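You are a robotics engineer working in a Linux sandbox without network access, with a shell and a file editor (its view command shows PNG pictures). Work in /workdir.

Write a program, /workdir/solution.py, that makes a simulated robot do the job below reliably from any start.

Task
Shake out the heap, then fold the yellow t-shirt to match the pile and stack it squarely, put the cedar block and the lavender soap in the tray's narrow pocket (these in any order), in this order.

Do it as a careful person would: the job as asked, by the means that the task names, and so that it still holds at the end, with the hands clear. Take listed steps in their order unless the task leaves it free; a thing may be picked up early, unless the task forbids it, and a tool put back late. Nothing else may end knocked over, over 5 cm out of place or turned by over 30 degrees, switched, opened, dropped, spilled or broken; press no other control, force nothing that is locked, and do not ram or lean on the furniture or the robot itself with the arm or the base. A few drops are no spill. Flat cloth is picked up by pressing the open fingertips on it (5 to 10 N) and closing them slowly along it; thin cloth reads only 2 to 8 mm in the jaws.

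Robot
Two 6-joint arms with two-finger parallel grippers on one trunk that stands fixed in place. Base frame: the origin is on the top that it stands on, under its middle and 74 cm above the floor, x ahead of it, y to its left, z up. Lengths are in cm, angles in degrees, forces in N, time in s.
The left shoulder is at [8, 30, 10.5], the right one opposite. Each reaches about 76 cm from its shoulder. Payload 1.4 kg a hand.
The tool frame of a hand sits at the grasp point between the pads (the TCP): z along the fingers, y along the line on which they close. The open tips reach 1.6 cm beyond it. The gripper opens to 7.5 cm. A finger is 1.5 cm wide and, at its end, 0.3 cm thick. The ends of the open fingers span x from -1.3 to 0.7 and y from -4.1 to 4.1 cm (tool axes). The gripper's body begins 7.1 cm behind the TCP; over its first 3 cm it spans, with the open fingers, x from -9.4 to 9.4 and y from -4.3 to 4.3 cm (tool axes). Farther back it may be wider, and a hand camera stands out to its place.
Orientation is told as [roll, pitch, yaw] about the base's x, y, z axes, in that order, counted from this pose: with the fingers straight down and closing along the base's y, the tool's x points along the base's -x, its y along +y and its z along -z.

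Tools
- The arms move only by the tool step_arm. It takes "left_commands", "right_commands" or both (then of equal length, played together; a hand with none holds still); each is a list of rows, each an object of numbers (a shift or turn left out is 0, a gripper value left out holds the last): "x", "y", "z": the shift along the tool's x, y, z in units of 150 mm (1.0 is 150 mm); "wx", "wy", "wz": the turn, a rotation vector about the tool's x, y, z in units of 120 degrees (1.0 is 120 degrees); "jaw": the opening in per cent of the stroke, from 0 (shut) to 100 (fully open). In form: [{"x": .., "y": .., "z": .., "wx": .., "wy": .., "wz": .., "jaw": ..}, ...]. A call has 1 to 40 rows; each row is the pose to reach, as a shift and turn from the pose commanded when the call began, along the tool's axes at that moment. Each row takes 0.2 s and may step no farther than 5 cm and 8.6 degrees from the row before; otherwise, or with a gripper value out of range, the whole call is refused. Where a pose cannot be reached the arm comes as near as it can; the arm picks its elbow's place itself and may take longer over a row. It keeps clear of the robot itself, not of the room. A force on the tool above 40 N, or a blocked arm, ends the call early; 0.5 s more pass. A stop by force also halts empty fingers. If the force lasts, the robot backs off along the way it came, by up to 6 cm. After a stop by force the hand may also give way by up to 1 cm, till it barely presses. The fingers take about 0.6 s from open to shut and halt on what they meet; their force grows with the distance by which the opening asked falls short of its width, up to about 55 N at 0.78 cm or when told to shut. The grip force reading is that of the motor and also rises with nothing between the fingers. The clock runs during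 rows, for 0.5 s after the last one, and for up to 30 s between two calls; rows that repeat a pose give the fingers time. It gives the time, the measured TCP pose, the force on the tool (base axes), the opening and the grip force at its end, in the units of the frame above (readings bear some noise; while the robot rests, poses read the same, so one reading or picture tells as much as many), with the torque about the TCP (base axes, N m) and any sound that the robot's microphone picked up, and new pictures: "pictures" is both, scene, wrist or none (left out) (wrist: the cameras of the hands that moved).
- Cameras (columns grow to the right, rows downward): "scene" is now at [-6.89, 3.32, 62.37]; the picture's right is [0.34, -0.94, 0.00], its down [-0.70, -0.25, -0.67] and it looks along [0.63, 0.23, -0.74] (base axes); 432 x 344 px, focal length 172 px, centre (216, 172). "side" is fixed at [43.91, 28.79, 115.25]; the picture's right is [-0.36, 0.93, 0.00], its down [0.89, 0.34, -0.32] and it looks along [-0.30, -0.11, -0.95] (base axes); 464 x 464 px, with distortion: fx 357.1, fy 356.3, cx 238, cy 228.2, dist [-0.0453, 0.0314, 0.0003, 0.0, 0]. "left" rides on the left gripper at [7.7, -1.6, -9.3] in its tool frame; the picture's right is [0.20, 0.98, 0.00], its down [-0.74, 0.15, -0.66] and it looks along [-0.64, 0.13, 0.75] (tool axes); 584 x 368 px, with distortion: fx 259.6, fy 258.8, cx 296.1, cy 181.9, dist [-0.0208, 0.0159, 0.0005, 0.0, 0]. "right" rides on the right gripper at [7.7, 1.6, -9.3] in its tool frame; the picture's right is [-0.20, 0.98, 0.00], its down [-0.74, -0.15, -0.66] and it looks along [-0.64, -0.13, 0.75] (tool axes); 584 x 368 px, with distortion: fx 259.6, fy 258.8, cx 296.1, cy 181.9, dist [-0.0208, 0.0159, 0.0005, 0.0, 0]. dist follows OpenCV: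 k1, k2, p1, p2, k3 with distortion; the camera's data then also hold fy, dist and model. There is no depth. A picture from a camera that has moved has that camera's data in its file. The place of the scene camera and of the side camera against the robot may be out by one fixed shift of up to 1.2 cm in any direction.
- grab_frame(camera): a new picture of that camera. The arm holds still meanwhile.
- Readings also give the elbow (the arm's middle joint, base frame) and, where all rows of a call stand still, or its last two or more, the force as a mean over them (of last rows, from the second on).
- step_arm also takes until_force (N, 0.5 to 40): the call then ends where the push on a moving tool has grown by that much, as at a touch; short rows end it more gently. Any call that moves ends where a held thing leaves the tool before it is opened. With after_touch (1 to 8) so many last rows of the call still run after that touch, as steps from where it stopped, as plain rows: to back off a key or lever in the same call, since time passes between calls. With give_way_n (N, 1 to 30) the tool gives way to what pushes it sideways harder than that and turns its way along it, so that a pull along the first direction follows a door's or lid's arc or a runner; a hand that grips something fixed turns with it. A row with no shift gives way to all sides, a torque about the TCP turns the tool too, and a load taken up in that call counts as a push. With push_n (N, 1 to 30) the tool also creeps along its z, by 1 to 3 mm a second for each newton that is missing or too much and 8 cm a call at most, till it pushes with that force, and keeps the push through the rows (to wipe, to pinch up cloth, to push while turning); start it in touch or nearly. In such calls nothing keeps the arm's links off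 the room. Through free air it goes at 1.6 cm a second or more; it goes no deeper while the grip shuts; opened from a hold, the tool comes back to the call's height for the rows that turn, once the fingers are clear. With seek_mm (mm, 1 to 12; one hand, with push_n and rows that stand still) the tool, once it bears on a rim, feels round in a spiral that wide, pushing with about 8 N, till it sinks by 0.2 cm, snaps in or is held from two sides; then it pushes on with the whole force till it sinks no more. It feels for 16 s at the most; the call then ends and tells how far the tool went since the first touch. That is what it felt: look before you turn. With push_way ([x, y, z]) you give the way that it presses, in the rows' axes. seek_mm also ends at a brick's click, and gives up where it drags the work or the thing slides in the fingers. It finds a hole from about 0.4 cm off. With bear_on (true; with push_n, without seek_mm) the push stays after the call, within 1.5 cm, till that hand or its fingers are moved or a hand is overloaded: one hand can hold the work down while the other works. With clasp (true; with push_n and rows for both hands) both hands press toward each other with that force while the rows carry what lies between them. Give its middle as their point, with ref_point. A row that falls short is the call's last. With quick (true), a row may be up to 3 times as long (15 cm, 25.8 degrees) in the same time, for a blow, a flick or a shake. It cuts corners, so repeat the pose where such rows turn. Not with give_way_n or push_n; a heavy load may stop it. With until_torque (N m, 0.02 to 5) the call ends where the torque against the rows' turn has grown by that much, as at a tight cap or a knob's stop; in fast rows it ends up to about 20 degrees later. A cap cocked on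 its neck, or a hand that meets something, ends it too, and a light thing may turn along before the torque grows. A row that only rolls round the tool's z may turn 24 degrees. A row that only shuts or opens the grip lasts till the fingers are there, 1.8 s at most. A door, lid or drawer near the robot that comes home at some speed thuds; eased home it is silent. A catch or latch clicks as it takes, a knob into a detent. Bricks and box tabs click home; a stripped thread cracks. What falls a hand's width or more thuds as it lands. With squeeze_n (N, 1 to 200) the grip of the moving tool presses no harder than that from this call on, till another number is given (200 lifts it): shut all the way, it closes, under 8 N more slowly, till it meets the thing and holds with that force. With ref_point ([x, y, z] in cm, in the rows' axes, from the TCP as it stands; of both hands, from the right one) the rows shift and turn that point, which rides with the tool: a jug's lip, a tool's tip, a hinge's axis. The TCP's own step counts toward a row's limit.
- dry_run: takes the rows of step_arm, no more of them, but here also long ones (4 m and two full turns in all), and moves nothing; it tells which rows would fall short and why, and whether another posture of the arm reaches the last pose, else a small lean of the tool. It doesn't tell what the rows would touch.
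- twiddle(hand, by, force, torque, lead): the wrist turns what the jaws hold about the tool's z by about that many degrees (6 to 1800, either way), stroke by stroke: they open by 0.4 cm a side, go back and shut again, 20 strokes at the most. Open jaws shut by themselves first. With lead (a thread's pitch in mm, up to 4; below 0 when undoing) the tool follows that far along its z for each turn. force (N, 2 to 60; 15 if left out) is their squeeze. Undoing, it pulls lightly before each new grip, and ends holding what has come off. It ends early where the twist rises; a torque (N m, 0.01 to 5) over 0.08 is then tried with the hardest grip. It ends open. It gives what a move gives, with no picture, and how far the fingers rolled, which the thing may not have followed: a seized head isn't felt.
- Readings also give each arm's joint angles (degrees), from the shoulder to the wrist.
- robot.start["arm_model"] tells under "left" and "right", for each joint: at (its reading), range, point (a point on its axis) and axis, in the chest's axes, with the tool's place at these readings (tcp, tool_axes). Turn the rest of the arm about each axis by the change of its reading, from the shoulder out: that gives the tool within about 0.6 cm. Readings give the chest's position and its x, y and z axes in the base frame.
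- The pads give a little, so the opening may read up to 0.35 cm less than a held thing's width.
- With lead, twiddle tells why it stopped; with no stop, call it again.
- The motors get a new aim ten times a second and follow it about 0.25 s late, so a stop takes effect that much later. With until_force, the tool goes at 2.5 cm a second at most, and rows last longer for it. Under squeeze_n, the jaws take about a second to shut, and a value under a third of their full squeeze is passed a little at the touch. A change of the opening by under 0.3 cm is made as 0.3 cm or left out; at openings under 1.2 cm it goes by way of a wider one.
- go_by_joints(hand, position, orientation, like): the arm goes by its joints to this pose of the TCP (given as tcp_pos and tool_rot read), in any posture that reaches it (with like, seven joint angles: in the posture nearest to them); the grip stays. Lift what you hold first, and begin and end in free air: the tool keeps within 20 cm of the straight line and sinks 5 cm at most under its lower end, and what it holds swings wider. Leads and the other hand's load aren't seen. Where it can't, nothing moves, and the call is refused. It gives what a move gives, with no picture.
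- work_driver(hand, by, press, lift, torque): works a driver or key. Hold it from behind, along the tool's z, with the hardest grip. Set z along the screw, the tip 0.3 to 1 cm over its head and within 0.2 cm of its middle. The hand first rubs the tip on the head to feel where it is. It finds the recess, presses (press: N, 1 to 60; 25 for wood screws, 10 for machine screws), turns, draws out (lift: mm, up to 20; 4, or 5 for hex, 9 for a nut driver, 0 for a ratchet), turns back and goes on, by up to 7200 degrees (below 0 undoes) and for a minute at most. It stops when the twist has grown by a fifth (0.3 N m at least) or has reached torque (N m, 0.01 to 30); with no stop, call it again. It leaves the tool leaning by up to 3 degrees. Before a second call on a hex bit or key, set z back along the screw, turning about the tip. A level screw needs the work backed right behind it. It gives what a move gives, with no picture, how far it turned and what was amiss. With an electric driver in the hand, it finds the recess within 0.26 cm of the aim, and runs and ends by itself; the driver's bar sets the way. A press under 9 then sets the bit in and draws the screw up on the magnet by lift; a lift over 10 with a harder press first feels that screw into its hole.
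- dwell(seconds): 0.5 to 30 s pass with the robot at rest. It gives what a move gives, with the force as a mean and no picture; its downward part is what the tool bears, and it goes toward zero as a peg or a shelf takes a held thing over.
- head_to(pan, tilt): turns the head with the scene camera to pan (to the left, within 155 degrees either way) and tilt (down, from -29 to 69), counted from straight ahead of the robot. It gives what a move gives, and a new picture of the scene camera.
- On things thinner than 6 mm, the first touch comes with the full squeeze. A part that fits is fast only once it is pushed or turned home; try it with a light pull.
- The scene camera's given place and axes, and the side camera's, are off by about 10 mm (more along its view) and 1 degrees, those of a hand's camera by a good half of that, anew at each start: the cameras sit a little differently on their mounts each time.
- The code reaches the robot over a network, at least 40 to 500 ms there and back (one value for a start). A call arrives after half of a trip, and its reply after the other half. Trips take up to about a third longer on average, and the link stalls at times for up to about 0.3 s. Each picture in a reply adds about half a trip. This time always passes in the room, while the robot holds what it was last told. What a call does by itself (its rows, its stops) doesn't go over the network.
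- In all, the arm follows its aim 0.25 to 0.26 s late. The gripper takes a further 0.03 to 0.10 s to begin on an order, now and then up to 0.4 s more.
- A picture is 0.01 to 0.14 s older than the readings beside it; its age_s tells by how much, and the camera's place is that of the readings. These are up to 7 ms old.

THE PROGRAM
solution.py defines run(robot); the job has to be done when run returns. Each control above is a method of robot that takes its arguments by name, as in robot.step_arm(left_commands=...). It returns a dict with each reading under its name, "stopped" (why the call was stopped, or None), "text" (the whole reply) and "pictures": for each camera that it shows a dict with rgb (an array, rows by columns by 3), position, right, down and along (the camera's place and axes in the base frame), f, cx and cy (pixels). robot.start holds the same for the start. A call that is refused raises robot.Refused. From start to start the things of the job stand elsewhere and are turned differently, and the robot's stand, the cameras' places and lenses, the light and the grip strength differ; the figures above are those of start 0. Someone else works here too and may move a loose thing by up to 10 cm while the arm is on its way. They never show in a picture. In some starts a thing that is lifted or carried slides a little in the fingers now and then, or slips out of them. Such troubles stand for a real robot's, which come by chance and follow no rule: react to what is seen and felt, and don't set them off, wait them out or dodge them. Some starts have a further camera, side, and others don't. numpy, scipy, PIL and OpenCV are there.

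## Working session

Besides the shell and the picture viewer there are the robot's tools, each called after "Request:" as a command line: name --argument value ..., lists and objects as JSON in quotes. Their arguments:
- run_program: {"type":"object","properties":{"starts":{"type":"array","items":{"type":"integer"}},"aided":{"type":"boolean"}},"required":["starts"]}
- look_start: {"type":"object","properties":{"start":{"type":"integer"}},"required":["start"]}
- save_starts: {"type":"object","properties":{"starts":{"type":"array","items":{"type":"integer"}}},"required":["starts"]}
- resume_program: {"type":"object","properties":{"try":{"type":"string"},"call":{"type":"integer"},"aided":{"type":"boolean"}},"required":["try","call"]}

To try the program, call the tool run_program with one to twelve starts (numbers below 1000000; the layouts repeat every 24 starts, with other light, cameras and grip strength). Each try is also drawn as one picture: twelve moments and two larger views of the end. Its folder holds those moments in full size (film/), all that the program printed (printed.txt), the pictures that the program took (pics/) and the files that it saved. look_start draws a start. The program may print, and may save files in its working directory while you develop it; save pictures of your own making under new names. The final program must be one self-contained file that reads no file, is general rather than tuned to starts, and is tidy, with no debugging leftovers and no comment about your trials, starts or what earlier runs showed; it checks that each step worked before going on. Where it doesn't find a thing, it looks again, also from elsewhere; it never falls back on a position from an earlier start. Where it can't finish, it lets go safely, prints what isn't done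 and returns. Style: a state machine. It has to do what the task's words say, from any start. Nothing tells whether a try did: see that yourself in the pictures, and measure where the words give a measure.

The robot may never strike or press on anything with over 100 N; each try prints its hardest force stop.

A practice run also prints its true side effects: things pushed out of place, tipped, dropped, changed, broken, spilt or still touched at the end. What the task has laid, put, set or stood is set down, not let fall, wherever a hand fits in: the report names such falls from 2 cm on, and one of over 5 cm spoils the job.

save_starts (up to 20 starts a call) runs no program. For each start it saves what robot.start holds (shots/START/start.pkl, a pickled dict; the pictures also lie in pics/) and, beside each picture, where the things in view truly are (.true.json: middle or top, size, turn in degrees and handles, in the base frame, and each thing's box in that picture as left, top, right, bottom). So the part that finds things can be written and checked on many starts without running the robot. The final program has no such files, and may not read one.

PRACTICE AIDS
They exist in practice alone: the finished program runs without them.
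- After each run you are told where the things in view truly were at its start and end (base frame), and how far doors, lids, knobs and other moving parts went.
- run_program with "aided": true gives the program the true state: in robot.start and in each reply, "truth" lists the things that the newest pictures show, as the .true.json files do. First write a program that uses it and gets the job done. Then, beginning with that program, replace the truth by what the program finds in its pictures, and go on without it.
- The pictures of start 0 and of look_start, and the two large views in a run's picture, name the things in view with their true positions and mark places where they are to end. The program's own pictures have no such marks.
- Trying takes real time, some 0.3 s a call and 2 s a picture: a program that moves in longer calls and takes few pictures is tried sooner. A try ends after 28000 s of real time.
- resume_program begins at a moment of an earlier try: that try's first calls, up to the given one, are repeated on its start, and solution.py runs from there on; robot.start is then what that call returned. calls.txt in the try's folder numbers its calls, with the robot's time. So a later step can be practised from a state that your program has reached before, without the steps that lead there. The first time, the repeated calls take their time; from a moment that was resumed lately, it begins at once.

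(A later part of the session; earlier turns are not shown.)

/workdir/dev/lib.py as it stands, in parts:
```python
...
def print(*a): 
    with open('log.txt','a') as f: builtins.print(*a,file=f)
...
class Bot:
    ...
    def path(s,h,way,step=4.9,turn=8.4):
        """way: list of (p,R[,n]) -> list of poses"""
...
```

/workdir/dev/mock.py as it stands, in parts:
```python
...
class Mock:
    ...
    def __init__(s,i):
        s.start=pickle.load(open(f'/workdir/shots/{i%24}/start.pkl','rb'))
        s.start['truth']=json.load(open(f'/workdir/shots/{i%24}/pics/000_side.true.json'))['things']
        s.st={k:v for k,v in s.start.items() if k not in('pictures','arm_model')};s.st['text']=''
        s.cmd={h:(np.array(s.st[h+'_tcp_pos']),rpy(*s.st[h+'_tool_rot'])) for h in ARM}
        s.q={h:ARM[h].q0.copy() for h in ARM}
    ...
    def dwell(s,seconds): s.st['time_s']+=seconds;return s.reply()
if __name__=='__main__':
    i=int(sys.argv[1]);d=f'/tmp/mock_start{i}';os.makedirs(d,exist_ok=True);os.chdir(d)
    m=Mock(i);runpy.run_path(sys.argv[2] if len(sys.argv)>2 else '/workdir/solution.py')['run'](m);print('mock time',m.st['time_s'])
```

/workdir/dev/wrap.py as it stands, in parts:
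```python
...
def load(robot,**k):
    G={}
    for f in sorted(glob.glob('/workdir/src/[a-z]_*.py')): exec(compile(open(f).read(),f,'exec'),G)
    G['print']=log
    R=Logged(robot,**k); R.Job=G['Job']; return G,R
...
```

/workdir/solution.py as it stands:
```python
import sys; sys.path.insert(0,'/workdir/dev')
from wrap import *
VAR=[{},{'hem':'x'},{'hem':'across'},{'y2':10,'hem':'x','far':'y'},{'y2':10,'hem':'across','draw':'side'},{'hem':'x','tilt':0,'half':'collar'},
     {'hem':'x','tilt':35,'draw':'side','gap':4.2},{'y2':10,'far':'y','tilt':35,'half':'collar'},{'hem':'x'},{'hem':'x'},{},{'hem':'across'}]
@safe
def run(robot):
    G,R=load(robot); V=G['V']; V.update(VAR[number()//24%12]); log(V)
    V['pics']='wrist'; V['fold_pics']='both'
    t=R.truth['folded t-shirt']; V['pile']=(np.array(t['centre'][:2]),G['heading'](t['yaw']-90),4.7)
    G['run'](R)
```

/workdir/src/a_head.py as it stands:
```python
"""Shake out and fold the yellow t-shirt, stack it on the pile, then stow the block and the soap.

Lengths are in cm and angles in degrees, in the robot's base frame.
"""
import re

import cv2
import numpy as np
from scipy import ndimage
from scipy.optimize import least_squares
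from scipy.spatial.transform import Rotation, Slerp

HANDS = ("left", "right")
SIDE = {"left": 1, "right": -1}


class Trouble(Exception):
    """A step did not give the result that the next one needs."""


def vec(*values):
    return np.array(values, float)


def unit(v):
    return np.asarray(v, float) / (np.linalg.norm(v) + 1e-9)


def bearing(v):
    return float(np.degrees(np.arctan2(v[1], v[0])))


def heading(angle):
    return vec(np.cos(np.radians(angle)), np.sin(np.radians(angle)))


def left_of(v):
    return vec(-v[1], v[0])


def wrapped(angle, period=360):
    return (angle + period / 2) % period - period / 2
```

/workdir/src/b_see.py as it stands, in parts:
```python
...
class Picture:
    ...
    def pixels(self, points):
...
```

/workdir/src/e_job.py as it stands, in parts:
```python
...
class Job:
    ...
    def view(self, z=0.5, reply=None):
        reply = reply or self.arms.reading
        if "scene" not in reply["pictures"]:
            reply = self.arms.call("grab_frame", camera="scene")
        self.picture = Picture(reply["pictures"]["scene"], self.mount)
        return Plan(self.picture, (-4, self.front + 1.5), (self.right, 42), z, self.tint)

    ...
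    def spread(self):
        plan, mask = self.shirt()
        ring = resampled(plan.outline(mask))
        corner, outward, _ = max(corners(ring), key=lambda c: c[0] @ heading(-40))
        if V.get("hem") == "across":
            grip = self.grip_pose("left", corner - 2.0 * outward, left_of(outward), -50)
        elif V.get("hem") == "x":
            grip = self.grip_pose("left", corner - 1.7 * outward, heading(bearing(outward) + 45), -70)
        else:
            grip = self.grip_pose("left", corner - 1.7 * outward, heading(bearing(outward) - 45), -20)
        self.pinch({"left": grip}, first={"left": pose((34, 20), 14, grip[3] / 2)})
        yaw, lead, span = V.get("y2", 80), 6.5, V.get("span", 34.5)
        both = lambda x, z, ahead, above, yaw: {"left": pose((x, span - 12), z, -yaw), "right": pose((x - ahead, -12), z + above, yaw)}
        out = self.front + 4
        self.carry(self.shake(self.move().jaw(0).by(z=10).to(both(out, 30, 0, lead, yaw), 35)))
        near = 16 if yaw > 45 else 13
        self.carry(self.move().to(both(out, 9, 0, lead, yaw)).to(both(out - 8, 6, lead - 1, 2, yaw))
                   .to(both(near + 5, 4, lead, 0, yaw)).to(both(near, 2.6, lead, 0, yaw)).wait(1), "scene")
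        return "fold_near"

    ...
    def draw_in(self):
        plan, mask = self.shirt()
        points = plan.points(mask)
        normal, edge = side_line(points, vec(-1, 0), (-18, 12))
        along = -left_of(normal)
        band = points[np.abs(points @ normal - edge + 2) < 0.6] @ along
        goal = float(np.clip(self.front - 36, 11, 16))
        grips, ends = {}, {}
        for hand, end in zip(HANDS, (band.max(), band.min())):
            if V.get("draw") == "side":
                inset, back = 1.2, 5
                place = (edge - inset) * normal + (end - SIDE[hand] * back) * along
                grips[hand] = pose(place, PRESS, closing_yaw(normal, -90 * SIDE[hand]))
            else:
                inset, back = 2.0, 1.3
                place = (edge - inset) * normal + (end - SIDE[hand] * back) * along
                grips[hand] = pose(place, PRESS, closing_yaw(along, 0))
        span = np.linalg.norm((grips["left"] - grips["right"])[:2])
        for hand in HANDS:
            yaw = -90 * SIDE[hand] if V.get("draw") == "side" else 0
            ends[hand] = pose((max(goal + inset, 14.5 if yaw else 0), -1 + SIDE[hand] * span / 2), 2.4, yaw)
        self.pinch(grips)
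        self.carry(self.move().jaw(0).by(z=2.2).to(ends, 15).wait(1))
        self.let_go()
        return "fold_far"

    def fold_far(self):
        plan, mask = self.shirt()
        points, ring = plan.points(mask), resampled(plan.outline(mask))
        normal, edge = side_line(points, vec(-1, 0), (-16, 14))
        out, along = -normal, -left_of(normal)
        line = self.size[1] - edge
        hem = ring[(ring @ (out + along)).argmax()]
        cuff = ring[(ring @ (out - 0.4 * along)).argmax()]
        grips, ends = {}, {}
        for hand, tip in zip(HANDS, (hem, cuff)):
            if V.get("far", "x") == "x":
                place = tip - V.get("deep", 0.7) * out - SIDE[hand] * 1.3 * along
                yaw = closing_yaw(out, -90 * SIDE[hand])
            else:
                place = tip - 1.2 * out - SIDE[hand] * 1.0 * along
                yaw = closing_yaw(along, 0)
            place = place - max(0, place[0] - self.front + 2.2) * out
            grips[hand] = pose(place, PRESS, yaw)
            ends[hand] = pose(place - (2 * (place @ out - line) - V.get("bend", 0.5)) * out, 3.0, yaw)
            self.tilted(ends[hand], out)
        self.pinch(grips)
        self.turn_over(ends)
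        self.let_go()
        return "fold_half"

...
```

```bash
cd /workdir; ls runs/009_start13/pics | head -30; cat dev/t_cal.py | head -30; python3 - <<'E'
import json
for i in range(24):
    T=json.load(open(f'/workdir/shots/{i}/pics/000_side.true.json'))['things']
    p=[t for t in T if t['name']=='folded t-shirt' and t['centre'][2]>2.5]
    y=[t for t in T if t['name']=='yellow t-shirt']
    if i==0:
        for t in T: print(t)
    print(i,p[0]['centre'] if p else None,p[0].get('yaw') if p else None,y[0]['centre'] if y and 'centre' in y[0] else None)
E
```

```text
000_left.json
000_left.png
000_right.json
000_right.png
000_scene.json
000_scene.png
000_side.json
000_side.png
003_scene.json
003_scene.png
013_scene.json
013_scene.png
014_side.json
014_side.png
019_scene.json
019_scene.png
020_scene.json
020_scene.png
024_scene.json
024_scene.png
025_side.json
025_side.png
027_left.json
027_left.png
027_right.json
027_right.png
029_scene.json
029_scene.png
031_scene.json
031_scene.png
import sys,glob,json,time; sys.path.insert(0,'/workdir/dev')
from cam import load
exec(open('/workdir/src/a_head.py').read()+open('/workdir/src/b_see.py').read())
np.set_printoptions(precision=2,suppress=True,linewidth=200)
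E=[]
for d in sorted(glob.glob('/workdir/runs/009*')):
    f=d+'/pics/003_scene.png'; c=load(f); i=int(d.split('start')[-1])%24
    T={t['name']:t for t in json.load(open(f'/workdir/shots/{i}/pics/000_side.true.json'))['things']}
    t0=time.time(); m,tint,fx,ry=calibrate(c); t0=time.time()-t0
    p=Plan(Picture(c,m),(11,fx),(ry+1,20),1.0,tint); e=[]
    for n,k in(('block','cedar block'),('soap','lavender soap')):
        b=p.blobs(p.closed(p.coloured(n,spread=14)&(p.light>np.median(p.light)-.8),1.2),4)[0]; e+=list(np.array(cv2.minAreaRect(p.points(b).astype(np.float32))[0])-T[k]['centre'][:2])
    E.append(np.r_[fx,ry,e]); print(d[-8:],m,E[-1],round(t0,2))
print(np.mean(E,0),np.std(E,0))
{'name': 'yellow t-shirt', 'centre': [27.8, 14.9, 3.2], 'corners': [[37.9, 9.8, 0.4], [23.0, 26.6, 0.8], [17.9, 19.2, 0.2], [35.0, 5.0, 0.4]], 'top_z': 11.1, 'own_corners': [[35.7, 15.4, 0.1], [28.5, 14.5, 0.1], [22.8, 24.7, 0.1], [33.3, 7.2, 0.1]], 'lies_open': 0.2, 'neck': [19.4, 17.1, 0.5], 'box': [181, 260, 256, 316]}
{'name': 'cedar block', 'centre': [36.3, -16.6, 1.0], 'size': [5.0, 3.2, 2.0], 'yaw': 81.0, 'tilt': 0, 'foot_top_z': [0.0, 2.0], 'box': [110, 267, 129, 283]}
{'name': "tray's narrow pocket", 'top': [16.3, 63.0, 0.4], 'size': [24.0, 5.4], 'yaw': 90.0}
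{'name': 'lavender soap', 'centre': [28.9, -13.7, 1.0], 'size': [5.6, 3.4, 2.0], 'yaw': 62.0, 'tilt': 0, 'foot_top_z': [0.0, 2.0], 'box': [128, 248, 147, 267]}
{'name': 'folded t-shirt', 'centre': [33.9, 63.2, 3.6], 'size': [18.9, 22.9, 2.1], 'yaw': 91.0, 'tilt': 0, 'foot_top_z': [2.6, 4.7], 'box': [323, 320, 394, 409]}
{'name': 'folded t-shirt', 'centre': [33.1, 63.1, 1.5], 'size': [18.9, 22.9, 2.1], 'yaw': 89.0, 'tilt': 0, 'foot_top_z': [0.3, 2.7], 'box': [320, 320, 380, 386]}
{'name': 'drawer tray', 'centre': [30.5, 63.0, 1.3], 'size': [25.5, 35.0, 2.6], 'yaw': 90.0, 'tilt': 0, 'foot_top_z': [0.0, 2.6], 'box': [301, 282, 413, 427]}
0 [33.9, 63.2, 3.6] 91.0 [27.8, 14.9, 3.2]
1 [33.9, 63.2, 3.6] 91.0 [36.9, 11.7, 3.2]
2 [18.9, 63.2, 3.6] 91.0 [13.9, 5.1, 3.2]
3 [30.7, 64.0, 3.6] 93.0 [37.3, 10.1, 3.2]
4 [27.5, 58.3, 3.6] 90.0 [24.5, 0.6, 3.2]
5 [28.3, 58.6, 3.6] 91.0 [22.5, 1.1, 3.2]
6 [26.0, 59.1, 3.6] 91.0 [14.8, 3.4, 3.2]
7 [28.9, 58.2, 3.6] 91.0 [19.6, 3.9, 3.2]
8 [30.9, 53.3, 3.6] 91.0 [35.0, -0.3, 3.2]
9 [33.9, 63.2, 3.6] 91.0 [33.5, 8.4, 3.2]
10 [28.9, 58.2, 3.6] 91.0 [21.2, 0.7, 3.2]
11 [34.0, 54.0, 3.6] 91.0 [34.6, -2.6, 3.2]
12 [33.3, 44.0, 3.6] 90.0 [28.9, -11.4, 3.2]
13 [33.9, 53.2, 3.6] 91.0 [30.5, -0.4, 3.2]
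14 [30.1, 54.1, 3.6] 90.0 [30.9, -0.4, 3.2]
15 [27.7, 58.3, 3.6] 91.0 [22.7, 6.5, 3.2]
16 [25.5, 58.9, 3.6] 87.0 [21.7, 0.8, 3.2]
17 [30.6, 64.0, 3.6] 88.0 [25.6, 12.6, 3.2]
18 [29.0, 58.9, 3.6] 91.0 [20.5, 2.6, 3.2]
19 [18.9, 63.2, 3.6] 91.0 [18.6, 9.1, 3.2]
20 [28.9, 58.2, 3.6] 91.0 [17.0, 6.7, 3.2]
21 [28.9, 58.2, 3.6] 91.0 [18.5, 2.8, 3.2]
22 [29.2, 63.7, 3.6] 88.0 [29.7, 8.7, 3.2]
23 [29.5, 58.6, 3.6] 92.0 [20.8, 2.1, 3.2]
```

```bash
cd /workdir; cat > dev/mock2.py <<'E'
"""Mock with drawn pictures: python3 mock2.py START  (checks logic, row limits, reach)"""
import sys; sys.path.insert(0,'/workdir/dev')
from mock import *
import cv2, cam
def shape(state,front):
    # polygons in base frame
    hx=min(front-5,39)
    if state=='spread': return [(hx,19.6),(hx,-11.6),(hx-26,-11.6),(hx-26,-17),(hx-34,-15),(hx-34,24),(hx-26,26),(hx-26,19.6)]
    if state=='fold_near': return [(15,23.5),(15,-3),(9,-6),(9,-13),(15,-16),(26,-19),(36,-19),(46,-16),(54,-13),(52,-6),(46.3,-3),(46.3,23.5)]
    if state=='draw_in': return [(21,23.5),(21,-17),(26,-19),(36,-19),(46,-16),(54,-13),(52,-6),(46.3,-3),(46.3,23.5)]
    g=float(np.clip(front-36,11,16))
    if state=='fold_far': return [(g,20),(g,-21),(g+5,-22.5),(g+15,-22.5),(g+25,-20),(g+33,-16),(g+31,-9),(g+25.3,-6),(g+25.3,20)]
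    if state=='fold_half': return [(g,20),(g,-22),(g+19,-22),(g+19,20)]
    if state=='stack': return [(g,0),(g,-22),(g+19,-22),(g+19,0)]
class M2(Mock):
    def __init__(s,i):
        Mock.__init__(s,i); s.pic=cam.load('/workdir/runs/009_start13/pics/003_scene.png')
    def reply(s,pics=()):
        s.st['stopped']=None
        r=Mock.reply(s,[p for p in pics if p!='scene'])
        if 'scene' in pics:
            fr=sys._getframe(1);names=[];job=None
            while fr:
                if type(fr.f_locals.get('self')).__name__=='Job': names.append(fr.f_code.co_name); job=fr.f_locals['self']; G=fr.f_globals
                fr=fr.f_back
            r['pictures']['scene']=s.pic
            if job is not None and not hasattr(job,'_patched'):
                job._patched=True; view=job.view
                def v(*a,**k):
                    fr=sys._getframe(1);names=[]
                    while fr:
                        if fr.f_locals.get('self') is job: names.append(fr.f_code.co_name)
                        fr=fr.f_back
                    poly=shape(names[-1],job.front)
                    if poly:
                        P=G['Picture'](s.pic,job.mount); im=s.pic['rgb'].copy()
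                        col=im[tuple(P.pixels([20,-12,0])[::-1].astype(int))].astype(float)
                        cv2.fillPoly(im,[P.pixels([(10,40,0),(52,40,0),(52,-40,0),(10,-40,0)]).astype(np.int32)],col.tolist())
                        cv2.fillPoly(im,[(P.pixels(np.c_[poly,np.full(len(poly),.5)])*8).astype(np.int32)],np.clip(col*np.exp([.29,0,-.57])*1.2,0,255).tolist(),shift=3)
                        job.arms.reading=dict(job.arms.reading,pictures={'scene':dict(s.pic,rgb=im)})
                    return view(*a,**k)
                job.view=v
        return r
    def dry_run(s,**k): return {'text':'ok'}
if __name__=='__main__':
    i=int(sys.argv[1]);d=f'/tmp/mock_start{i}';os.makedirs(d,exist_ok=True);os.chdir(d)
    if os.path.exists('log.txt'): os.remove('log.txt')
    m=M2(i);runpy.run_path(sys.argv[2] if len(sys.argv)>2 else '/workdir/solution.py')['run'](m);print('mock time',m.st['time_s'])
E
python3 dev/mock2.py 13; cut -c1-220 /tmp/mock_start13/log.txt
```

```text
mock time 121.5
{}
[1] step survey t=1.7 real=0 | l [22.0,42.0,16.0] [0,0,0] F[0,0,0] o7.5 g0 | r [22.0,-42.0,16.0] [0,0,0] F[0,0,0] o7.5 g0
[2] go_b survey t=3.2 real=0 | l [22.0,42.0,16.0] [0,0,0] F[0,0,0] o7.5 g0
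[3] go_b survey t=4.7 real=0 | r [22.0,-42.0,16.0] [0,0,0] F[0,0,0] o7.5 g0
[4] head survey t=5.9 real=0
[5] step clear_area t=9.4 real=0 | r [28.1,-23.2,1.9] [0,0,96] F[0,0,0] o0.5 g0
[6] step clear_area t=14.1 real=0 | r [21.0,-34.0,2.0] [0,0,0] F[0,0,0] o0.5 g0
[7] step clear_area/let_go/aside t=16.8 real=1 | r [22.0,-42.0,16.0] [0,0,0] F[0,0,0] o6.0 g0
   shirt [[[37.9,2.6,0.1],[31.3,-0.5,0.1],[22.6,7.4,0.1],[38.2,-5.9,0.1]],'neck',[21.9,-1.0,0.5],'open',0.21,'top',11.1]
[9] step clear_area t=20.1 real=1 | r [37.9,-25.4,1.9] [0,0,-63] F[0,0,0] o0.5 g0
[10] step clear_area t=24.0 real=1 | r [38.0,-34.0,2.0] [0,0,0] F[0,0,0] o0.5 g0
[11] step clear_area/let_go/aside t=26.9 real=1 | r [22.0,-42.0,16.0] [0,0,0] F[0,0,0] o6.0 g0
   shirt [[[37.9,2.6,0.1],[31.3,-0.5,0.1],[22.6,7.4,0.1],[38.2,-5.9,0.1]],'neck',[21.9,-1.0,0.5],'open',0.21,'top',11.1]
[13] step clear_area t=27.8 real=1 | r [22.0,-42.0,16.0] [0,0,0] F[0,0,0] o6.0 g0
   shirt [[[37.9,2.6,0.1],[31.3,-0.5,0.1],[22.6,7.4,0.1],[38.2,-5.9,0.1]],'neck',[21.9,-1.0,0.5],'open',0.21,'top',11.1]
[15] dry ok
[16] step shake_out/pinch t=29.9 real=1 | l [23.0,7.5,3.5] [0,0,37] F[0,0,0] o4.0 g0 | r [38.9,-6.2,3.5] [0,0,45] F[0,0,0] o4.0 g0
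[17] step shake_out/pinch t=32.6 real=1 | l [23.0,7.5,0.7] [0,0,37] F[0,0,0] o0.5 g0 | r [38.9,-6.2,0.7] [0,0,45] F[0,0,0] o0.5 g0
[18] step shake_out/carry t=37.9 real=1 | l [54.0,25.5,36.0] [31,-49,-44] F[0,0,0] o0.5 g0 | r [54.0,-17.5,36.0] [-23,-55,42] F[0,0,0] o0.5 g0
[19] step shake_out/carry t=41.4 real=1 | l [20.0,21.0,3.5] [0,0,-10] F[0,0,0] o0.5 g0 | r [14.0,-13.0,3.5] [0,0,20] F[0,0,0] o0.5 g0
[20] step shake_out/let_go/aside t=44.5 real=1 | l [22.0,42.0,16.0] [0,0,0] F[0,0,0] o4.0 g0
   shirt [[[37.9,2.6,0.1],[31.3,-0.5,0.1],[22.6,7.4,0.1],[38.2,-5.9,0.1]],'neck',[21.9,-1.0,0.5],'open',0.21,'top',11.1]
[22] step spread/pinch t=47.2 real=1 | l [37.6,-10.1,3.5] [0,-20,-1] F[0,0,0] o4.0 g0
[23] step spread/pinch t=49.9 real=1 | l [37.6,-10.1,0.7] [0,-20,-1] F[0,0,0] o0.5 g0
[24] step spread/carry t=55.2 real=1 | l [56.0,22.5,30.0] [40,-12,-84] F[0,0,0] o0.5 g0 | r [56.0,-12.0,36.5] [-55,-25,93] F[0,0,0] o0.5 g0
[25] step spread/carry t=59.7 real=1 | l [16.0,22.5,2.6] [0,0,-80] F[0,0,0] o0.5 g0 | r [9.5,-12.0,2.6] [0,0,80] F[0,0,0] o0.5 g0
   shirt [[[37.9,2.6,0.1],[31.3,-0.5,0.1],[22.6,7.4,0.1],[38.2,-5.9,0.1]],'neck',[21.9,-1.0,0.5],'open',0.21,'top',11.1]
[27] step fold_near/turn_over/carry t=63.0 real=1 | l [26.0,22.5,2.7] [-20,4,-80] F[0,0,0] o0.5 g0 | r [32.6,-12.0,2.7] [20,4,80] F[0,0,0] o0.5 g0
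   shirt [[[37.9,2.6,0.1],[31.3,-0.5,0.1],[22.6,7.4,0.1],[38.2,-5.9,0.1]],'neck',[21.9,-1.0,0.5],'open',0.21,'top',11.1]
[29] step fold_near/let_go/aside t=66.5 real=1 | l [22.0,42.0,16.0] [0,0,0] F[0,0,0] o3.0 g0 | r [22.0,-42.0,16.0] [0,0,0] F[0,0,0] o3.0 g0
   shirt [[[37.9,2.6,0.1],[31.3,-0.5,0.1],[22.6,7.4,0.1],[38.2,-5.9,0.1]],'neck',[21.9,-1.0,0.5],'open',0.21,'top',11.1]
[31] step draw_in/pinch t=68.4 real=1 | l [23.0,22.5,3.5] [0,0,0] F[0,0,0] o4.0 g0 | r [23.1,-16.7,3.5] [0,0,0] F[0,0,0] o4.0 g0
[32] step draw_in/pinch t=71.1 real=1 | l [23.0,22.5,0.7] [0,0,0] F[0,0,0] o0.5 g0 | r [23.1,-16.7,0.7] [0,0,0] F[0,0,0] o0.5 g0
[33] step draw_in/carry t=72.8 real=1 | l [18.0,18.6,2.4] [0,0,0] F[0,0,0] o0.5 g0 | r [18.0,-20.6,2.4] [0,0,0] F[0,0,0] o0.5 g0
[34] step draw_in/let_go/aside t=75.9 real=1 | l [22.0,42.0,16.0] [0,0,0] F[0,0,0] o3.0 g0 | r [22.0,-42.0,16.0] [0,0,0] F[0,0,0] o3.0 g0
   shirt [[[37.9,2.6,0.1],[31.3,-0.5,0.1],[22.6,7.4,0.1],[38.2,-5.9,0.1]],'neck',[21.9,-1.0,0.5],'open',0.21,'top',11.1]
[36] step fold_far/pinch t=78.2 real=1 | l [40.8,18.6,3.5] [0,0,-89] F[0,0,0] o4.0 g0 | r [48.4,-14.7,3.5] [0,0,91] F[0,0,0] o4.0 g0
[37] step fold_far/pinch t=80.9 real=1 | l [40.8,18.6,0.7] [0,0,-89] F[0,0,0] o0.5 g0 | r [48.4,-14.7,0.7] [0,0,91] F[0,0,0] o0.5 g0
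[38] step fold_far/turn_over/carry t=84.8 real=1 | l [28.8,18.4,3.0] [20,0,-89] F[0,0,0] o0.5 g0 | r [22.0,-15.1,3.0] [-20,0,91] F[0,0,0] o0.5 g0
   shirt [[[37.9,2.6,0.1],[31.3,-0.5,0.1],[22.6,7.4,0.1],[38.2,-5.9,0.1]],'neck',[21.9,-1.0,0.5],'open',0.21,'top',11.1]
[40] step fold_far/let_go/aside t=88.3 real=1 | l [22.0,42.0,16.0] [0,0,0] F[0,0,0] o3.0 g0 | r [22.0,-42.0,16.0] [0,0,0] F[0,0,0] o3.0 g0
   shirt [[[37.9,2.6,0.1],[31.3,-0.5,0.1],[22.6,7.4,0.1],[38.2,-5.9,0.1]],'neck',[21.9,-1.0,0.5],'open',0.21,'top',11.1]
[42] step fold_half/pinch t=91.2 real=1 | l [32.7,18.6,3.5] [0,0,-39] F[0,0,0] o4.5 g0 | r [17.7,18.4,3.5] [2,-1,1] F[0,0,0] o4.5 g0
[43] step fold_half/pinch t=93.9 real=1 | l [32.7,18.6,0.7] [0,0,-39] F[0,0,0] o0.5 g0 | r [17.7,18.4,0.7] [0,0,1] F[0,0,0] o0.5 g0
[44] step fold_half/turn_over/carry t=97.4 real=1 | l [33.2,-16.1,3.8] [-6,-16,-38] F[0,0,0] o0.5 g0 | r [18.1,-16.2,3.8] [0,0,1] F[0,0,0] o0.5 g0
   shirt [[[37.9,2.6,0.1],[31.3,-0.5,0.1],[22.6,7.4,0.1],[38.2,-5.9,0.1]],'neck',[21.9,-1.0,0.5],'open',0.21,'top',11.1]
[46] step fold_half/aside t=101.3 real=1 | l [22.0,42.0,16.0] [0,0,0] F[0,0,0] o3.0 g0 | r [22.0,-42.0,16.0] [0,0,0] F[0,0,0] o3.0 g0
   shirt [[[37.9,2.6,0.1],[31.3,-0.5,0.1],[22.6,7.4,0.1],[38.2,-5.9,0.1]],'neck',[21.9,-1.0,0.5],'open',0.21,'top',11.1]
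[48] step stack/pinch t=103.6 real=1 | l [23.6,-1.9,3.5] [0,-35,3] F[0,0,0] o5.500000000000001 g0
[49] step stack/pinch t=106.3 real=1 | l [23.6,-1.9,0.7] [0,-35,3] F[0,0,0] o0.5 g0
[50] step stack/carry t=112.2 real=2 | l [22.0,52.1,28.7] [-1,-36,91] F[0,0,0] o0.5 g0
   shirt [[[37.9,2.6,0.1],[31.3,-0.5,0.1],[22.6,7.4,0.1],[38.2,-5.9,0.1]],'neck',[21.9,-1.0,0.5],'open',0.21,'top',11.1]
[52] step stack/carry t=116.1 real=2 | l [43.0,52.4,7.1] [0,-35,91] F[0,0,0] o0.5 g0
   shirt [[[37.9,2.6,0.1],[31.3,-0.5,0.1],[22.6,7.4,0.1],[38.2,-5.9,0.1]],'neck',[21.9,-1.0,0.5],'open',0.21,'top',11.1]
[54] step stack t=118.4 real=2 | l [43.0,52.4,17.1] [0,-35,91] F[0,0,0] o5.500000000000001 g0
   shirt [[[37.9,2.6,0.1],[31.3,-0.5,0.1],[22.6,7.4,0.1],[38.2,-5.9,0.1]],'neck',[21.9,-1.0,0.5],'open',0.21,'top',11.1]
[56] step stack t=120.3 real=2 | l [32.0,15.0,16.0] [0,-1,-20] F[0,0,0] o5.500000000000001 g0
   shirt [[[37.9,2.6,0.1],[31.3,-0.5,0.1],[22.6,7.4,0.1],[38.2,-5.9,0.1]],'neck',[21.9,-1.0,0.5],'open',0.21,'top',11.1]
[58] head stack t=121.5 real=2
   shirt [[[37.9,2.6,0.1],[31.3,-0.5,0.1],[22.6,7.4,0.1],[38.2,-5.9,0.1]],'neck',[21.9,-1.0,0.5],'open',0.21,'top',11.1]
```

Request:
run_program --starts '[13,37,61,85,109,133,157,181,196,218,246,284]' --aided true

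```text
start 13: the program ran to its end; ended at 20 s after 10 calls; force stops 0; side effects: lavender soap was let fall 3 cm into its place; picture: runs/013_start13/film.png
truly, at the start (base frame, cm): yellow t-shirt middle [30.5, -0.4, 3.2], its own corners (two of the hem, then the upper outer ends) [[37.9, 2.6, 0.1], [31.3, -0.5, 0.1], [22.6, 7.4, 0.1], [38.2, -5.9, 0.1]], the middle of its top edge [21.9, -1.0, 0.5], 21% lying open; cedar block middle [37.9, -25.5, 1.0], turned 116.0 degrees; tray's narrow pocket top [16.3, 53.0, 0.4], turned 90.0 degrees; lavender soap middle [28.1, -23.2, 1.0], turned 97.0 degrees; folded t-shirt middle [33.9, 53.2, 3.6], turned 91.0 degrees; folded t-shirt middle [33.1, 53.1, 1.5], turned 89.0 degrees; drawer tray middle [30.5, 53.0, 1.3], turned 90.0 degrees
truly, at the end (base frame, cm): yellow t-shirt middle [30.5, -0.4, 3.2], its own corners (two of the hem, then the upper outer ends) [[37.9, 2.6, 0.1], [31.3, -0.5, 0.1], [22.6, 7.4, 0.1], [38.2, -5.9, 0.1]], the middle of its top edge [21.9, -1.0, 0.5], 21% lying open; cedar block middle [37.9, -25.5, 1.0], turned 116.0 degrees; tray's narrow pocket top [16.3, 53.0, 0.4], turned 90.0 degrees; lavender soap middle [21.6, -33.9, 1.0], turned -3.0 degrees; folded t-shirt middle [33.9, 53.2, 3.6], turned 91.0 degrees; drawer tray middle [30.5, 53.0, 1.3], turned 90.0 degrees; folded t-shirt middle [33.1, 53.1, 1.5], turned 89.0 degrees
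EXC KeyError('time_s')

start 37: the program ran to its end; ended at 19 s after 10 calls; force stops 0; side effects: lavender soap was let fall 3 cm into its place; picture: runs/013_start37/film.png
truly, at the start (base frame, cm): yellow t-shirt middle [30.5, -0.4, 3.2], its own corners (two of the hem, then the upper outer ends) [[37.9, 2.6, 0.1], [31.3, -0.5, 0.1], [22.6, 7.4, 0.1], [38.2, -5.9, 0.1]], the middle of its top edge [21.9, -1.0, 0.5], 21% lying open; cedar block middle [37.9, -25.5, 1.0], turned 116.0 degrees; tray's narrow pocket top [16.3, 53.0, 0.4], turned 90.0 degrees; lavender soap middle [28.1, -23.2, 1.0], turned 97.0 degrees; folded t-shirt middle [33.9, 53.2, 3.6], turned 91.0 degrees; folded t-shirt middle [33.1, 53.1, 1.5], turned 89.0 degrees; drawer tray middle [30.5, 53.0, 1.3], turned 90.0 degrees
truly, at the end (base frame, cm): yellow t-shirt middle [30.5, -0.4, 3.2], its own corners (two of the hem, then the upper outer ends) [[37.9, 2.6, 0.1], [31.3, -0.5, 0.1], [22.6, 7.4, 0.1], [38.2, -5.9, 0.1]], the middle of its top edge [21.9, -1.0, 0.5], 21% lying open; cedar block middle [37.9, -25.5, 1.0], turned 116.0 degrees; tray's narrow pocket top [16.3, 53.0, 0.4], turned 90.0 degrees; lavender soap middle [21.3, -33.8, 1.0], turned -2.0 degrees; folded t-shirt middle [33.9, 53.2, 3.6], turned 91.0 degrees; drawer tray middle [30.5, 53.0, 1.3], turned 90.0 degrees; folded t-shirt middle [33.1, 53.1, 1.5], turned 89.0 degrees
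EXC KeyError('time_s')

start 61: the program ran to its end; ended at 24 s after 10 calls; force stops 0; side effects: none; picture: runs/013_start61/film.png
truly, at the start (base frame, cm): yellow t-shirt middle [30.5, -0.4, 3.2], its own corners (two of the hem, then the upper outer ends) [[37.9, 2.6, 0.1], [31.3, -0.5, 0.1], [22.6, 7.4, 0.1], [38.2, -5.9, 0.1]], the middle of its top edge [21.9, -1.0, 0.5], 21% lying open; cedar block middle [37.9, -25.5, 1.0], turned 116.0 degrees; tray's narrow pocket top [16.3, 53.0, 0.4], turned 90.0 degrees; lavender soap middle [28.1, -23.2, 1.0], turned 97.0 degrees; folded t-shirt middle [33.9, 53.2, 3.6], turned 91.0 degrees; folded t-shirt middle [33.1, 53.1, 1.5], turned 89.0 degrees; drawer tray middle [30.5, 53.0, 1.3], turned 90.0 degrees
truly, at the end (base frame, cm): yellow t-shirt middle [30.5, -0.4, 3.2], its own corners (two of the hem, then the upper outer ends) [[37.9, 2.6, 0.1], [31.3, -0.5, 0.1], [22.6, 7.4, 0.1], [38.2, -5.9, 0.1]], the middle of its top edge [21.9, -1.0, 0.5], 21% lying open; cedar block middle [37.9, -25.5, 1.0], turned 116.0 degrees; tray's narrow pocket top [16.3, 53.0, 0.4], turned 90.0 degrees; lavender soap middle [21.4, -16.4, 1.0], turned 100.0 degrees; folded t-shirt middle [33.9, 53.2, 3.6], turned 91.0 degrees; drawer tray middle [30.5, 53.0, 1.3], turned 90.0 degrees; folded t-shirt middle [33.1, 53.1, 1.5], turned 89.0 degrees
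EXC KeyError('time_s')

start 85: the program ran to its end; ended at 23 s after 10 calls; force stops 0; side effects: lavender soap was let fall 4 cm into its place; picture: runs/013_start85/film.png
truly, at the start (base frame, cm): yellow t-shirt middle [30.5, -0.4, 3.2], its own corners (two of the hem, then the upper outer ends) [[37.9, 2.6, 0.1], [31.3, -0.5, 0.1], [22.6, 7.4, 0.1], [38.2, -5.9, 0.1]], the middle of its top edge [21.9, -1.0, 0.5], 21% lying open; cedar block middle [37.9, -25.5, 1.0], turned 116.0 degrees; tray's narrow pocket top [16.3, 53.0, 0.4], turned 90.0 degrees; lavender soap middle [28.1, -23.2, 1.0], turned 97.0 degrees; folded t-shirt middle [33.9, 53.2, 3.6], turned 91.0 degrees; folded t-shirt middle [33.1, 53.1, 1.5], turned 89.0 degrees; drawer tray middle [30.5, 53.0, 1.3], turned 90.0 degrees
truly, at the end (base frame, cm): yellow t-shirt middle [30.5, -0.4, 3.2], its own corners (two of the hem, then the upper outer ends) [[37.9, 2.6, 0.1], [31.3, -0.5, 0.1], [22.6, 7.4, 0.1], [38.2, -5.9, 0.1]], the middle of its top edge [21.9, -1.0, 0.5], 21% lying open; cedar block middle [37.9, -25.5, 1.0], turned 116.0 degrees; tray's narrow pocket top [16.3, 53.0, 0.4], turned 90.0 degrees; lavender soap middle [21.4, -33.9, 1.0], turned -2.0 degrees; folded t-shirt middle [33.9, 53.2, 3.6], turned 91.0 degrees; drawer tray middle [30.5, 53.0, 1.3], turned 90.0 degrees; folded t-shirt middle [33.1, 53.1, 1.5], turned 89.0 degrees
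EXC KeyError('time_s')

start 109: the program ran to its end; ended at 20 s after 10 calls; force stops 0; side effects: lavender soap was let fall 4 cm into its place; picture: runs/013_start109/film.png
truly, at the start (base frame, cm): yellow t-shirt middle [30.5, -0.4, 3.2], its own corners (two of the hem, then the upper outer ends) [[37.9, 2.6, 0.1], [31.3, -0.5, 0.1], [22.6, 7.4, 0.1], [38.2, -5.9, 0.1]], the middle of its top edge [21.9, -1.0, 0.5], 21% lying open; cedar block middle [37.9, -25.5, 1.0], turned 116.0 degrees; tray's narrow pocket top [16.3, 53.0, 0.4], turned 90.0 degrees; lavender soap middle [28.1, -23.2, 1.0], turned 97.0 degrees; folded t-shirt middle [33.9, 53.2, 3.6], turned 91.0 degrees; folded t-shirt middle [33.1, 53.1, 1.5], turned 89.0 degrees; drawer tray middle [30.5, 53.0, 1.3], turned 90.0 degrees
truly, at the end (base frame, cm): yellow t-shirt middle [30.5, -0.4, 3.2], its own corners (two of the hem, then the upper outer ends) [[37.9, 2.6, 0.1], [31.3, -0.5, 0.1], [22.6, 7.4, 0.1], [38.2, -5.9, 0.1]], the middle of its top edge [21.9, -1.0, 0.5], 21% lying open; cedar block middle [37.9, -25.5, 1.0], turned 116.0 degrees; tray's narrow pocket top [16.3, 53.0, 0.4], turned 90.0 degrees; lavender soap middle [21.8, -33.8, 1.0], turned -2.0 degrees; folded t-shirt middle [33.9, 53.2, 3.6], turned 91.0 degrees; drawer tray middle [30.5, 53.0, 1.3], turned 90.0 degrees; folded t-shirt middle [33.1, 53.1, 1.5], turned 89.0 degrees
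EXC KeyError('time_s')

start 133: the program ran to its end; ended at 19 s after 10 calls; force stops 0; side effects: lavender soap was let fall 3 cm into its place; picture: runs/013_start133/film.png
truly, at the start (base frame, cm): yellow t-shirt middle [30.5, -0.4, 3.2], its own corners (two of the hem, then the upper outer ends) [[37.9, 2.6, 0.1], [31.3, -0.5, 0.1], [22.6, 7.4, 0.1], [38.2, -5.9, 0.1]], the middle of its top edge [21.9, -1.0, 0.5], 21% lying open; cedar block middle [37.9, -25.5, 1.0], turned 116.0 degrees; tray's narrow pocket top [16.3, 53.0, 0.4], turned 90.0 degrees; lavender soap middle [28.1, -23.2, 1.0], turned 97.0 degrees; folded t-shirt middle [33.9, 53.2, 3.6], turned 91.0 degrees; folded t-shirt middle [33.1, 53.1, 1.5], turned 89.0 degrees; drawer tray middle [30.5, 53.0, 1.3], turned 90.0 degrees
truly, at the end (base frame, cm): yellow t-shirt middle [30.5, -0.4, 3.2], its own corners (two of the hem, then the upper outer ends) [[37.9, 2.6, 0.1], [31.3, -0.5, 0.1], [22.6, 7.4, 0.1], [38.2, -5.9, 0.1]], the middle of its top edge [21.9, -1.0, 0.5], 21% lying open; cedar block middle [37.9, -25.5, 1.0], turned 116.0 degrees; tray's narrow pocket top [16.3, 53.0, 0.4], turned 90.0 degrees; lavender soap middle [21.2, -34.0, 1.0], turned -2.0 degrees; folded t-shirt middle [33.9, 53.2, 3.6], turned 91.0 degrees; drawer tray middle [30.5, 53.0, 1.3], turned 90.0 degrees; folded t-shirt middle [33.1, 53.1, 1.5], turned 89.0 degrees
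EXC KeyError('time_s')

start 157: the program ran to its end; ended at 20 s after 10 calls; force stops 0; side effects: lavender soap was let fall 4 cm into its place; picture: runs/013_start157/film.png
truly, at the start (base frame, cm): yellow t-shirt middle [30.5, -0.4, 3.2], its own corners (two of the hem, then the upper outer ends) [[37.9, 2.6, 0.1], [31.3, -0.5, 0.1], [22.6, 7.4, 0.1], [38.2, -5.9, 0.1]], the middle of its top edge [21.9, -1.0, 0.5], 21% lying open; cedar block middle [37.9, -25.5, 1.0], turned 116.0 degrees; tray's narrow pocket top [16.3, 53.0, 0.4], turned 90.0 degrees; lavender soap middle [28.1, -23.2, 1.0], turned 97.0 degrees; folded t-shirt middle [33.9, 53.2, 3.6], turned 91.0 degrees; folded t-shirt middle [33.1, 53.1, 1.5], turned 89.0 degrees; drawer tray middle [30.5, 53.0, 1.3], turned 90.0 degrees
truly, at the end (base frame, cm): yellow t-shirt middle [30.5, -0.4, 3.2], its own corners (two of the hem, then the upper outer ends) [[37.9, 2.6, 0.1], [31.3, -0.5, 0.1], [22.6, 7.4, 0.1], [38.2, -5.9, 0.1]], the middle of its top edge [21.9, -1.0, 0.5], 21% lying open; cedar block middle [37.9, -25.5, 1.0], turned 116.0 degrees; lavender soap middle [21.1, -33.8, 1.0], turned -2.0 degrees; folded t-shirt middle [33.9, 53.2, 3.6], turned 91.0 degrees; drawer tray middle [30.5, 53.0, 1.3], turned 90.0 degrees; folded t-shirt middle [33.1, 53.1, 1.5], turned 89.0 degrees
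EXC KeyError('time_s')

start 181: the program ran to its end; ended at 22 s after 10 calls; force stops 0; side effects: lavender soap was let fall 3 cm into its place; picture: runs/013_start181/film.png
truly, at the start (base frame, cm): yellow t-shirt middle [30.5, -0.4, 3.2], its own corners (two of the hem, then the upper outer ends) [[37.9, 2.6, 0.1], [31.3, -0.5, 0.1], [22.6, 7.4, 0.1], [38.2, -5.9, 0.1]], the middle of its top edge [21.9, -1.0, 0.5], 21% lying open; cedar block middle [37.9, -25.5, 1.0], turned 116.0 degrees; tray's narrow pocket top [16.3, 53.0, 0.4], turned 90.0 degrees; lavender soap middle [28.1, -23.2, 1.0], turned 97.0 degrees; folded t-shirt middle [33.9, 53.2, 3.6], turned 91.0 degrees; folded t-shirt middle [33.1, 53.1, 1.5], turned 89.0 degrees; drawer tray middle [30.5, 53.0, 1.3], turned 90.0 degrees
truly, at the end (base frame, cm): yellow t-shirt middle [30.5, -0.4, 3.2], its own corners (two of the hem, then the upper outer ends) [[37.9, 2.6, 0.1], [31.3, -0.5, 0.1], [22.6, 7.4, 0.1], [38.2, -5.9, 0.1]], the middle of its top edge [21.9, -1.0, 0.5], 21% lying open; cedar block middle [37.9, -25.5, 1.0], turned 116.0 degrees; tray's narrow pocket top [16.3, 53.0, 0.4], turned 90.0 degrees; lavender soap middle [21.6, -33.9, 1.0], turned -2.0 degrees; folded t-shirt middle [33.9, 53.2, 3.6], turned 91.0 degrees; drawer tray middle [30.5, 53.0, 1.3], turned 90.0 degrees; folded t-shirt middle [33.1, 53.1, 1.5], turned 89.0 degrees
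EXC KeyError('time_s')

start 196: the program ran to its end; ended at 22 s after 10 calls; force stops 0; side effects: lavender soap was let fall 3 cm into its place; picture: runs/013_start196/film.png
truly, at the start (base frame, cm): yellow t-shirt middle [24.5, 0.6, 3.2], its own corners (two of the hem, then the upper outer ends) [[31.5, 4.3, 0.1], [25.3, 0.6, 0.1], [15.9, 7.5, 0.1], [32.7, -4.1, 0.1]], the middle of its top edge [16.0, -0.8, 0.5], 21% lying open; cedar block middle [32.2, -18.3, 1.0], turned 82.0 degrees; tray's narrow pocket top [9.9, 58.2, 0.4], turned 90.0 degrees; lavender soap middle [24.0, -23.9, 1.0], turned 102.0 degrees; folded t-shirt middle [27.5, 58.3, 3.6], turned 90.0 degrees; folded t-shirt middle [26.7, 58.2, 1.5], turned 89.0 degrees; drawer tray middle [24.1, 58.1, 1.3], turned 90.0 degrees
truly, at the end (base frame, cm): yellow t-shirt middle [24.5, 0.6, 3.2], its own corners (two of the hem, then the upper outer ends) [[31.5, 4.3, 0.1], [25.3, 0.6, 0.1], [15.9, 7.5, 0.1], [32.7, -4.1, 0.1]], the middle of its top edge [16.0, -0.8, 0.5], 21% lying open; cedar block middle [32.2, -18.3, 1.0], turned 82.0 degrees; tray's narrow pocket top [9.9, 58.2, 0.4], turned 90.0 degrees; lavender soap middle [21.3, -33.8, 1.0], turned 5.0 degrees; folded t-shirt middle [27.5, 58.3, 3.6], turned 90.0 degrees; folded t-shirt middle [26.7, 58.2, 1.5], turned 89.0 degrees; drawer tray middle [24.1, 58.1, 1.3], turned 90.0 degrees
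EXC KeyError('time_s')

start 218: the program ran to its end; ended at 15 s after 10 calls; force stops 0; side effects: none; picture: runs/013_start218/film.png
truly, at the start (base frame, cm): yellow t-shirt middle [13.9, 5.1, 3.2], its own corners (two of the hem, then the upper outer ends) [[21.8, 5.5, 0.1], [14.6, 4.7, 0.1], [9.0, 15.0, 0.1], [19.3, -2.7, 0.1]], the middle of its top edge [5.5, 7.4, 0.5], 20% lying open; cedar block middle [23.2, -14.5, 1.0], turned 89.0 degrees; tray's narrow pocket top [1.3, 63.0, 0.4], turned 90.0 degrees; lavender soap middle [13.6, -18.6, 1.0], turned 63.0 degrees; folded t-shirt middle [18.9, 63.2, 3.6], turned 91.0 degrees; folded t-shirt middle [18.1, 63.1, 1.5], turned 89.0 degrees; drawer tray middle [15.5, 63.0, 1.3], turned 90.0 degrees
truly, at the end (base frame, cm): yellow t-shirt middle [13.9, 5.1, 3.2], its own corners (two of the hem, then the upper outer ends) [[21.8, 5.5, 0.1], [14.6, 4.7, 0.1], [9.0, 15.0, 0.1], [19.3, -2.7, 0.1]], the middle of its top edge [5.5, 7.4, 0.5], 20% lying open; cedar block middle [23.2, -14.5, 1.0], turned 89.0 degrees; tray's narrow pocket top [1.3, 63.0, 0.4], turned 90.0 degrees; lavender soap middle [13.6, -18.6, 1.0], turned 63.0 degrees; folded t-shirt middle [18.9, 63.2, 3.6], turned 91.0 degrees; folded t-shirt middle [18.1, 63.1, 1.5], turned 89.0 degrees; drawer tray middle [15.5, 63.0, 1.3], turned 90.0 degrees
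EXC KeyError('time_s')

start 246: the program ran to its end; ended at 20 s after 10 calls; force stops 0; side effects: lavender soap was let fall 2 cm into its place; picture: runs/013_start246/film.png
truly, at the start (base frame, cm): yellow t-shirt middle [14.8, 3.4, 3.2], its own corners (two of the hem, then the upper outer ends) [[22.7, 3.4, 0.1], [15.4, 3.0, 0.1], [10.3, 13.5, 0.1], [19.9, -4.6, 0.1]], the middle of its top edge [6.5, 6.1, 0.5], 20% lying open; cedar block middle [26.1, -18.9, 1.0], turned 100.0 degrees; tray's narrow pocket top [8.4, 58.7, 0.4], turned 91.0 degrees; lavender soap middle [18.1, -24.0, 1.0], turned 90.0 degrees; folded t-shirt middle [26.0, 59.1, 3.6], turned 91.0 degrees; folded t-shirt middle [25.2, 58.9, 1.5], turned 90.0 degrees; drawer tray middle [22.6, 58.9, 1.3], turned 91.0 degrees
truly, at the end (base frame, cm): yellow t-shirt middle [14.8, 3.4, 3.2], its own corners (two of the hem, then the upper outer ends) [[22.7, 3.4, 0.1], [15.4, 3.0, 0.1], [10.3, 13.5, 0.1], [19.9, -4.6, 0.1]], the middle of its top edge [6.5, 6.1, 0.5], 20% lying open; cedar block middle [26.1, -18.9, 1.0], turned 100.0 degrees; tray's narrow pocket top [8.4, 58.7, 0.4], turned 91.0 degrees; lavender soap middle [20.7, -33.9, 1.0], turned 0.0 degrees; folded t-shirt middle [26.0, 59.1, 3.6], turned 91.0 degrees; folded t-shirt middle [25.2, 58.9, 1.5], turned 90.0 degrees; drawer tray middle [22.6, 58.9, 1.3], turned 91.0 degrees
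EXC KeyError('time_s')

start 284: the program ran to its end; ended at 18 s after 10 calls; force stops 0; side effects: lavender soap was let fall 3 cm into its place; picture: runs/013_start284/film.png
truly, at the start (base frame, cm): yellow t-shirt middle [17.0, 6.7, 3.2], its own corners (two of the hem, then the upper outer ends) [[25.0, 6.6, 0.1], [17.7, 6.3, 0.1], [12.7, 16.8, 0.1], [22.0, -1.3, 0.1]], the middle of its top edge [8.8, 9.5, 0.5], 20% lying open; cedar block middle [34.6, -18.4, 1.0], turned 73.0 degrees; tray's narrow pocket top [11.3, 58.0, 0.4], turned 90.0 degrees; lavender soap middle [22.0, -20.5, 1.0], turned 73.0 degrees; folded t-shirt middle [28.9, 58.2, 3.6], turned 91.0 degrees; folded t-shirt middle [28.1, 58.1, 1.5], turned 89.0 degrees; drawer tray middle [25.5, 58.0, 1.3], turned 90.0 degrees
truly, at the end (base frame, cm): yellow t-shirt middle [17.0, 6.7, 3.2], its own corners (two of the hem, then the upper outer ends) [[25.0, 6.6, 0.1], [17.7, 6.3, 0.1], [12.7, 16.8, 0.1], [22.0, -1.3, 0.1]], the middle of its top edge [8.8, 9.5, 0.5], 20% lying open; cedar block middle [34.6, -18.4, 1.0], turned 73.0 degrees; tray's narrow pocket top [11.3, 58.0, 0.4], turned 90.0 degrees; lavender soap middle [21.7, -34.0, 1.0], turned 6.0 degrees; folded t-shirt middle [28.9, 58.2, 3.6], turned 91.0 degrees; drawer tray middle [25.5, 58.0, 1.3], turned 90.0 degrees; folded t-shirt middle [28.1, 58.1, 1.5], turned 89.0 degrees
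EXC KeyError('time_s')
```

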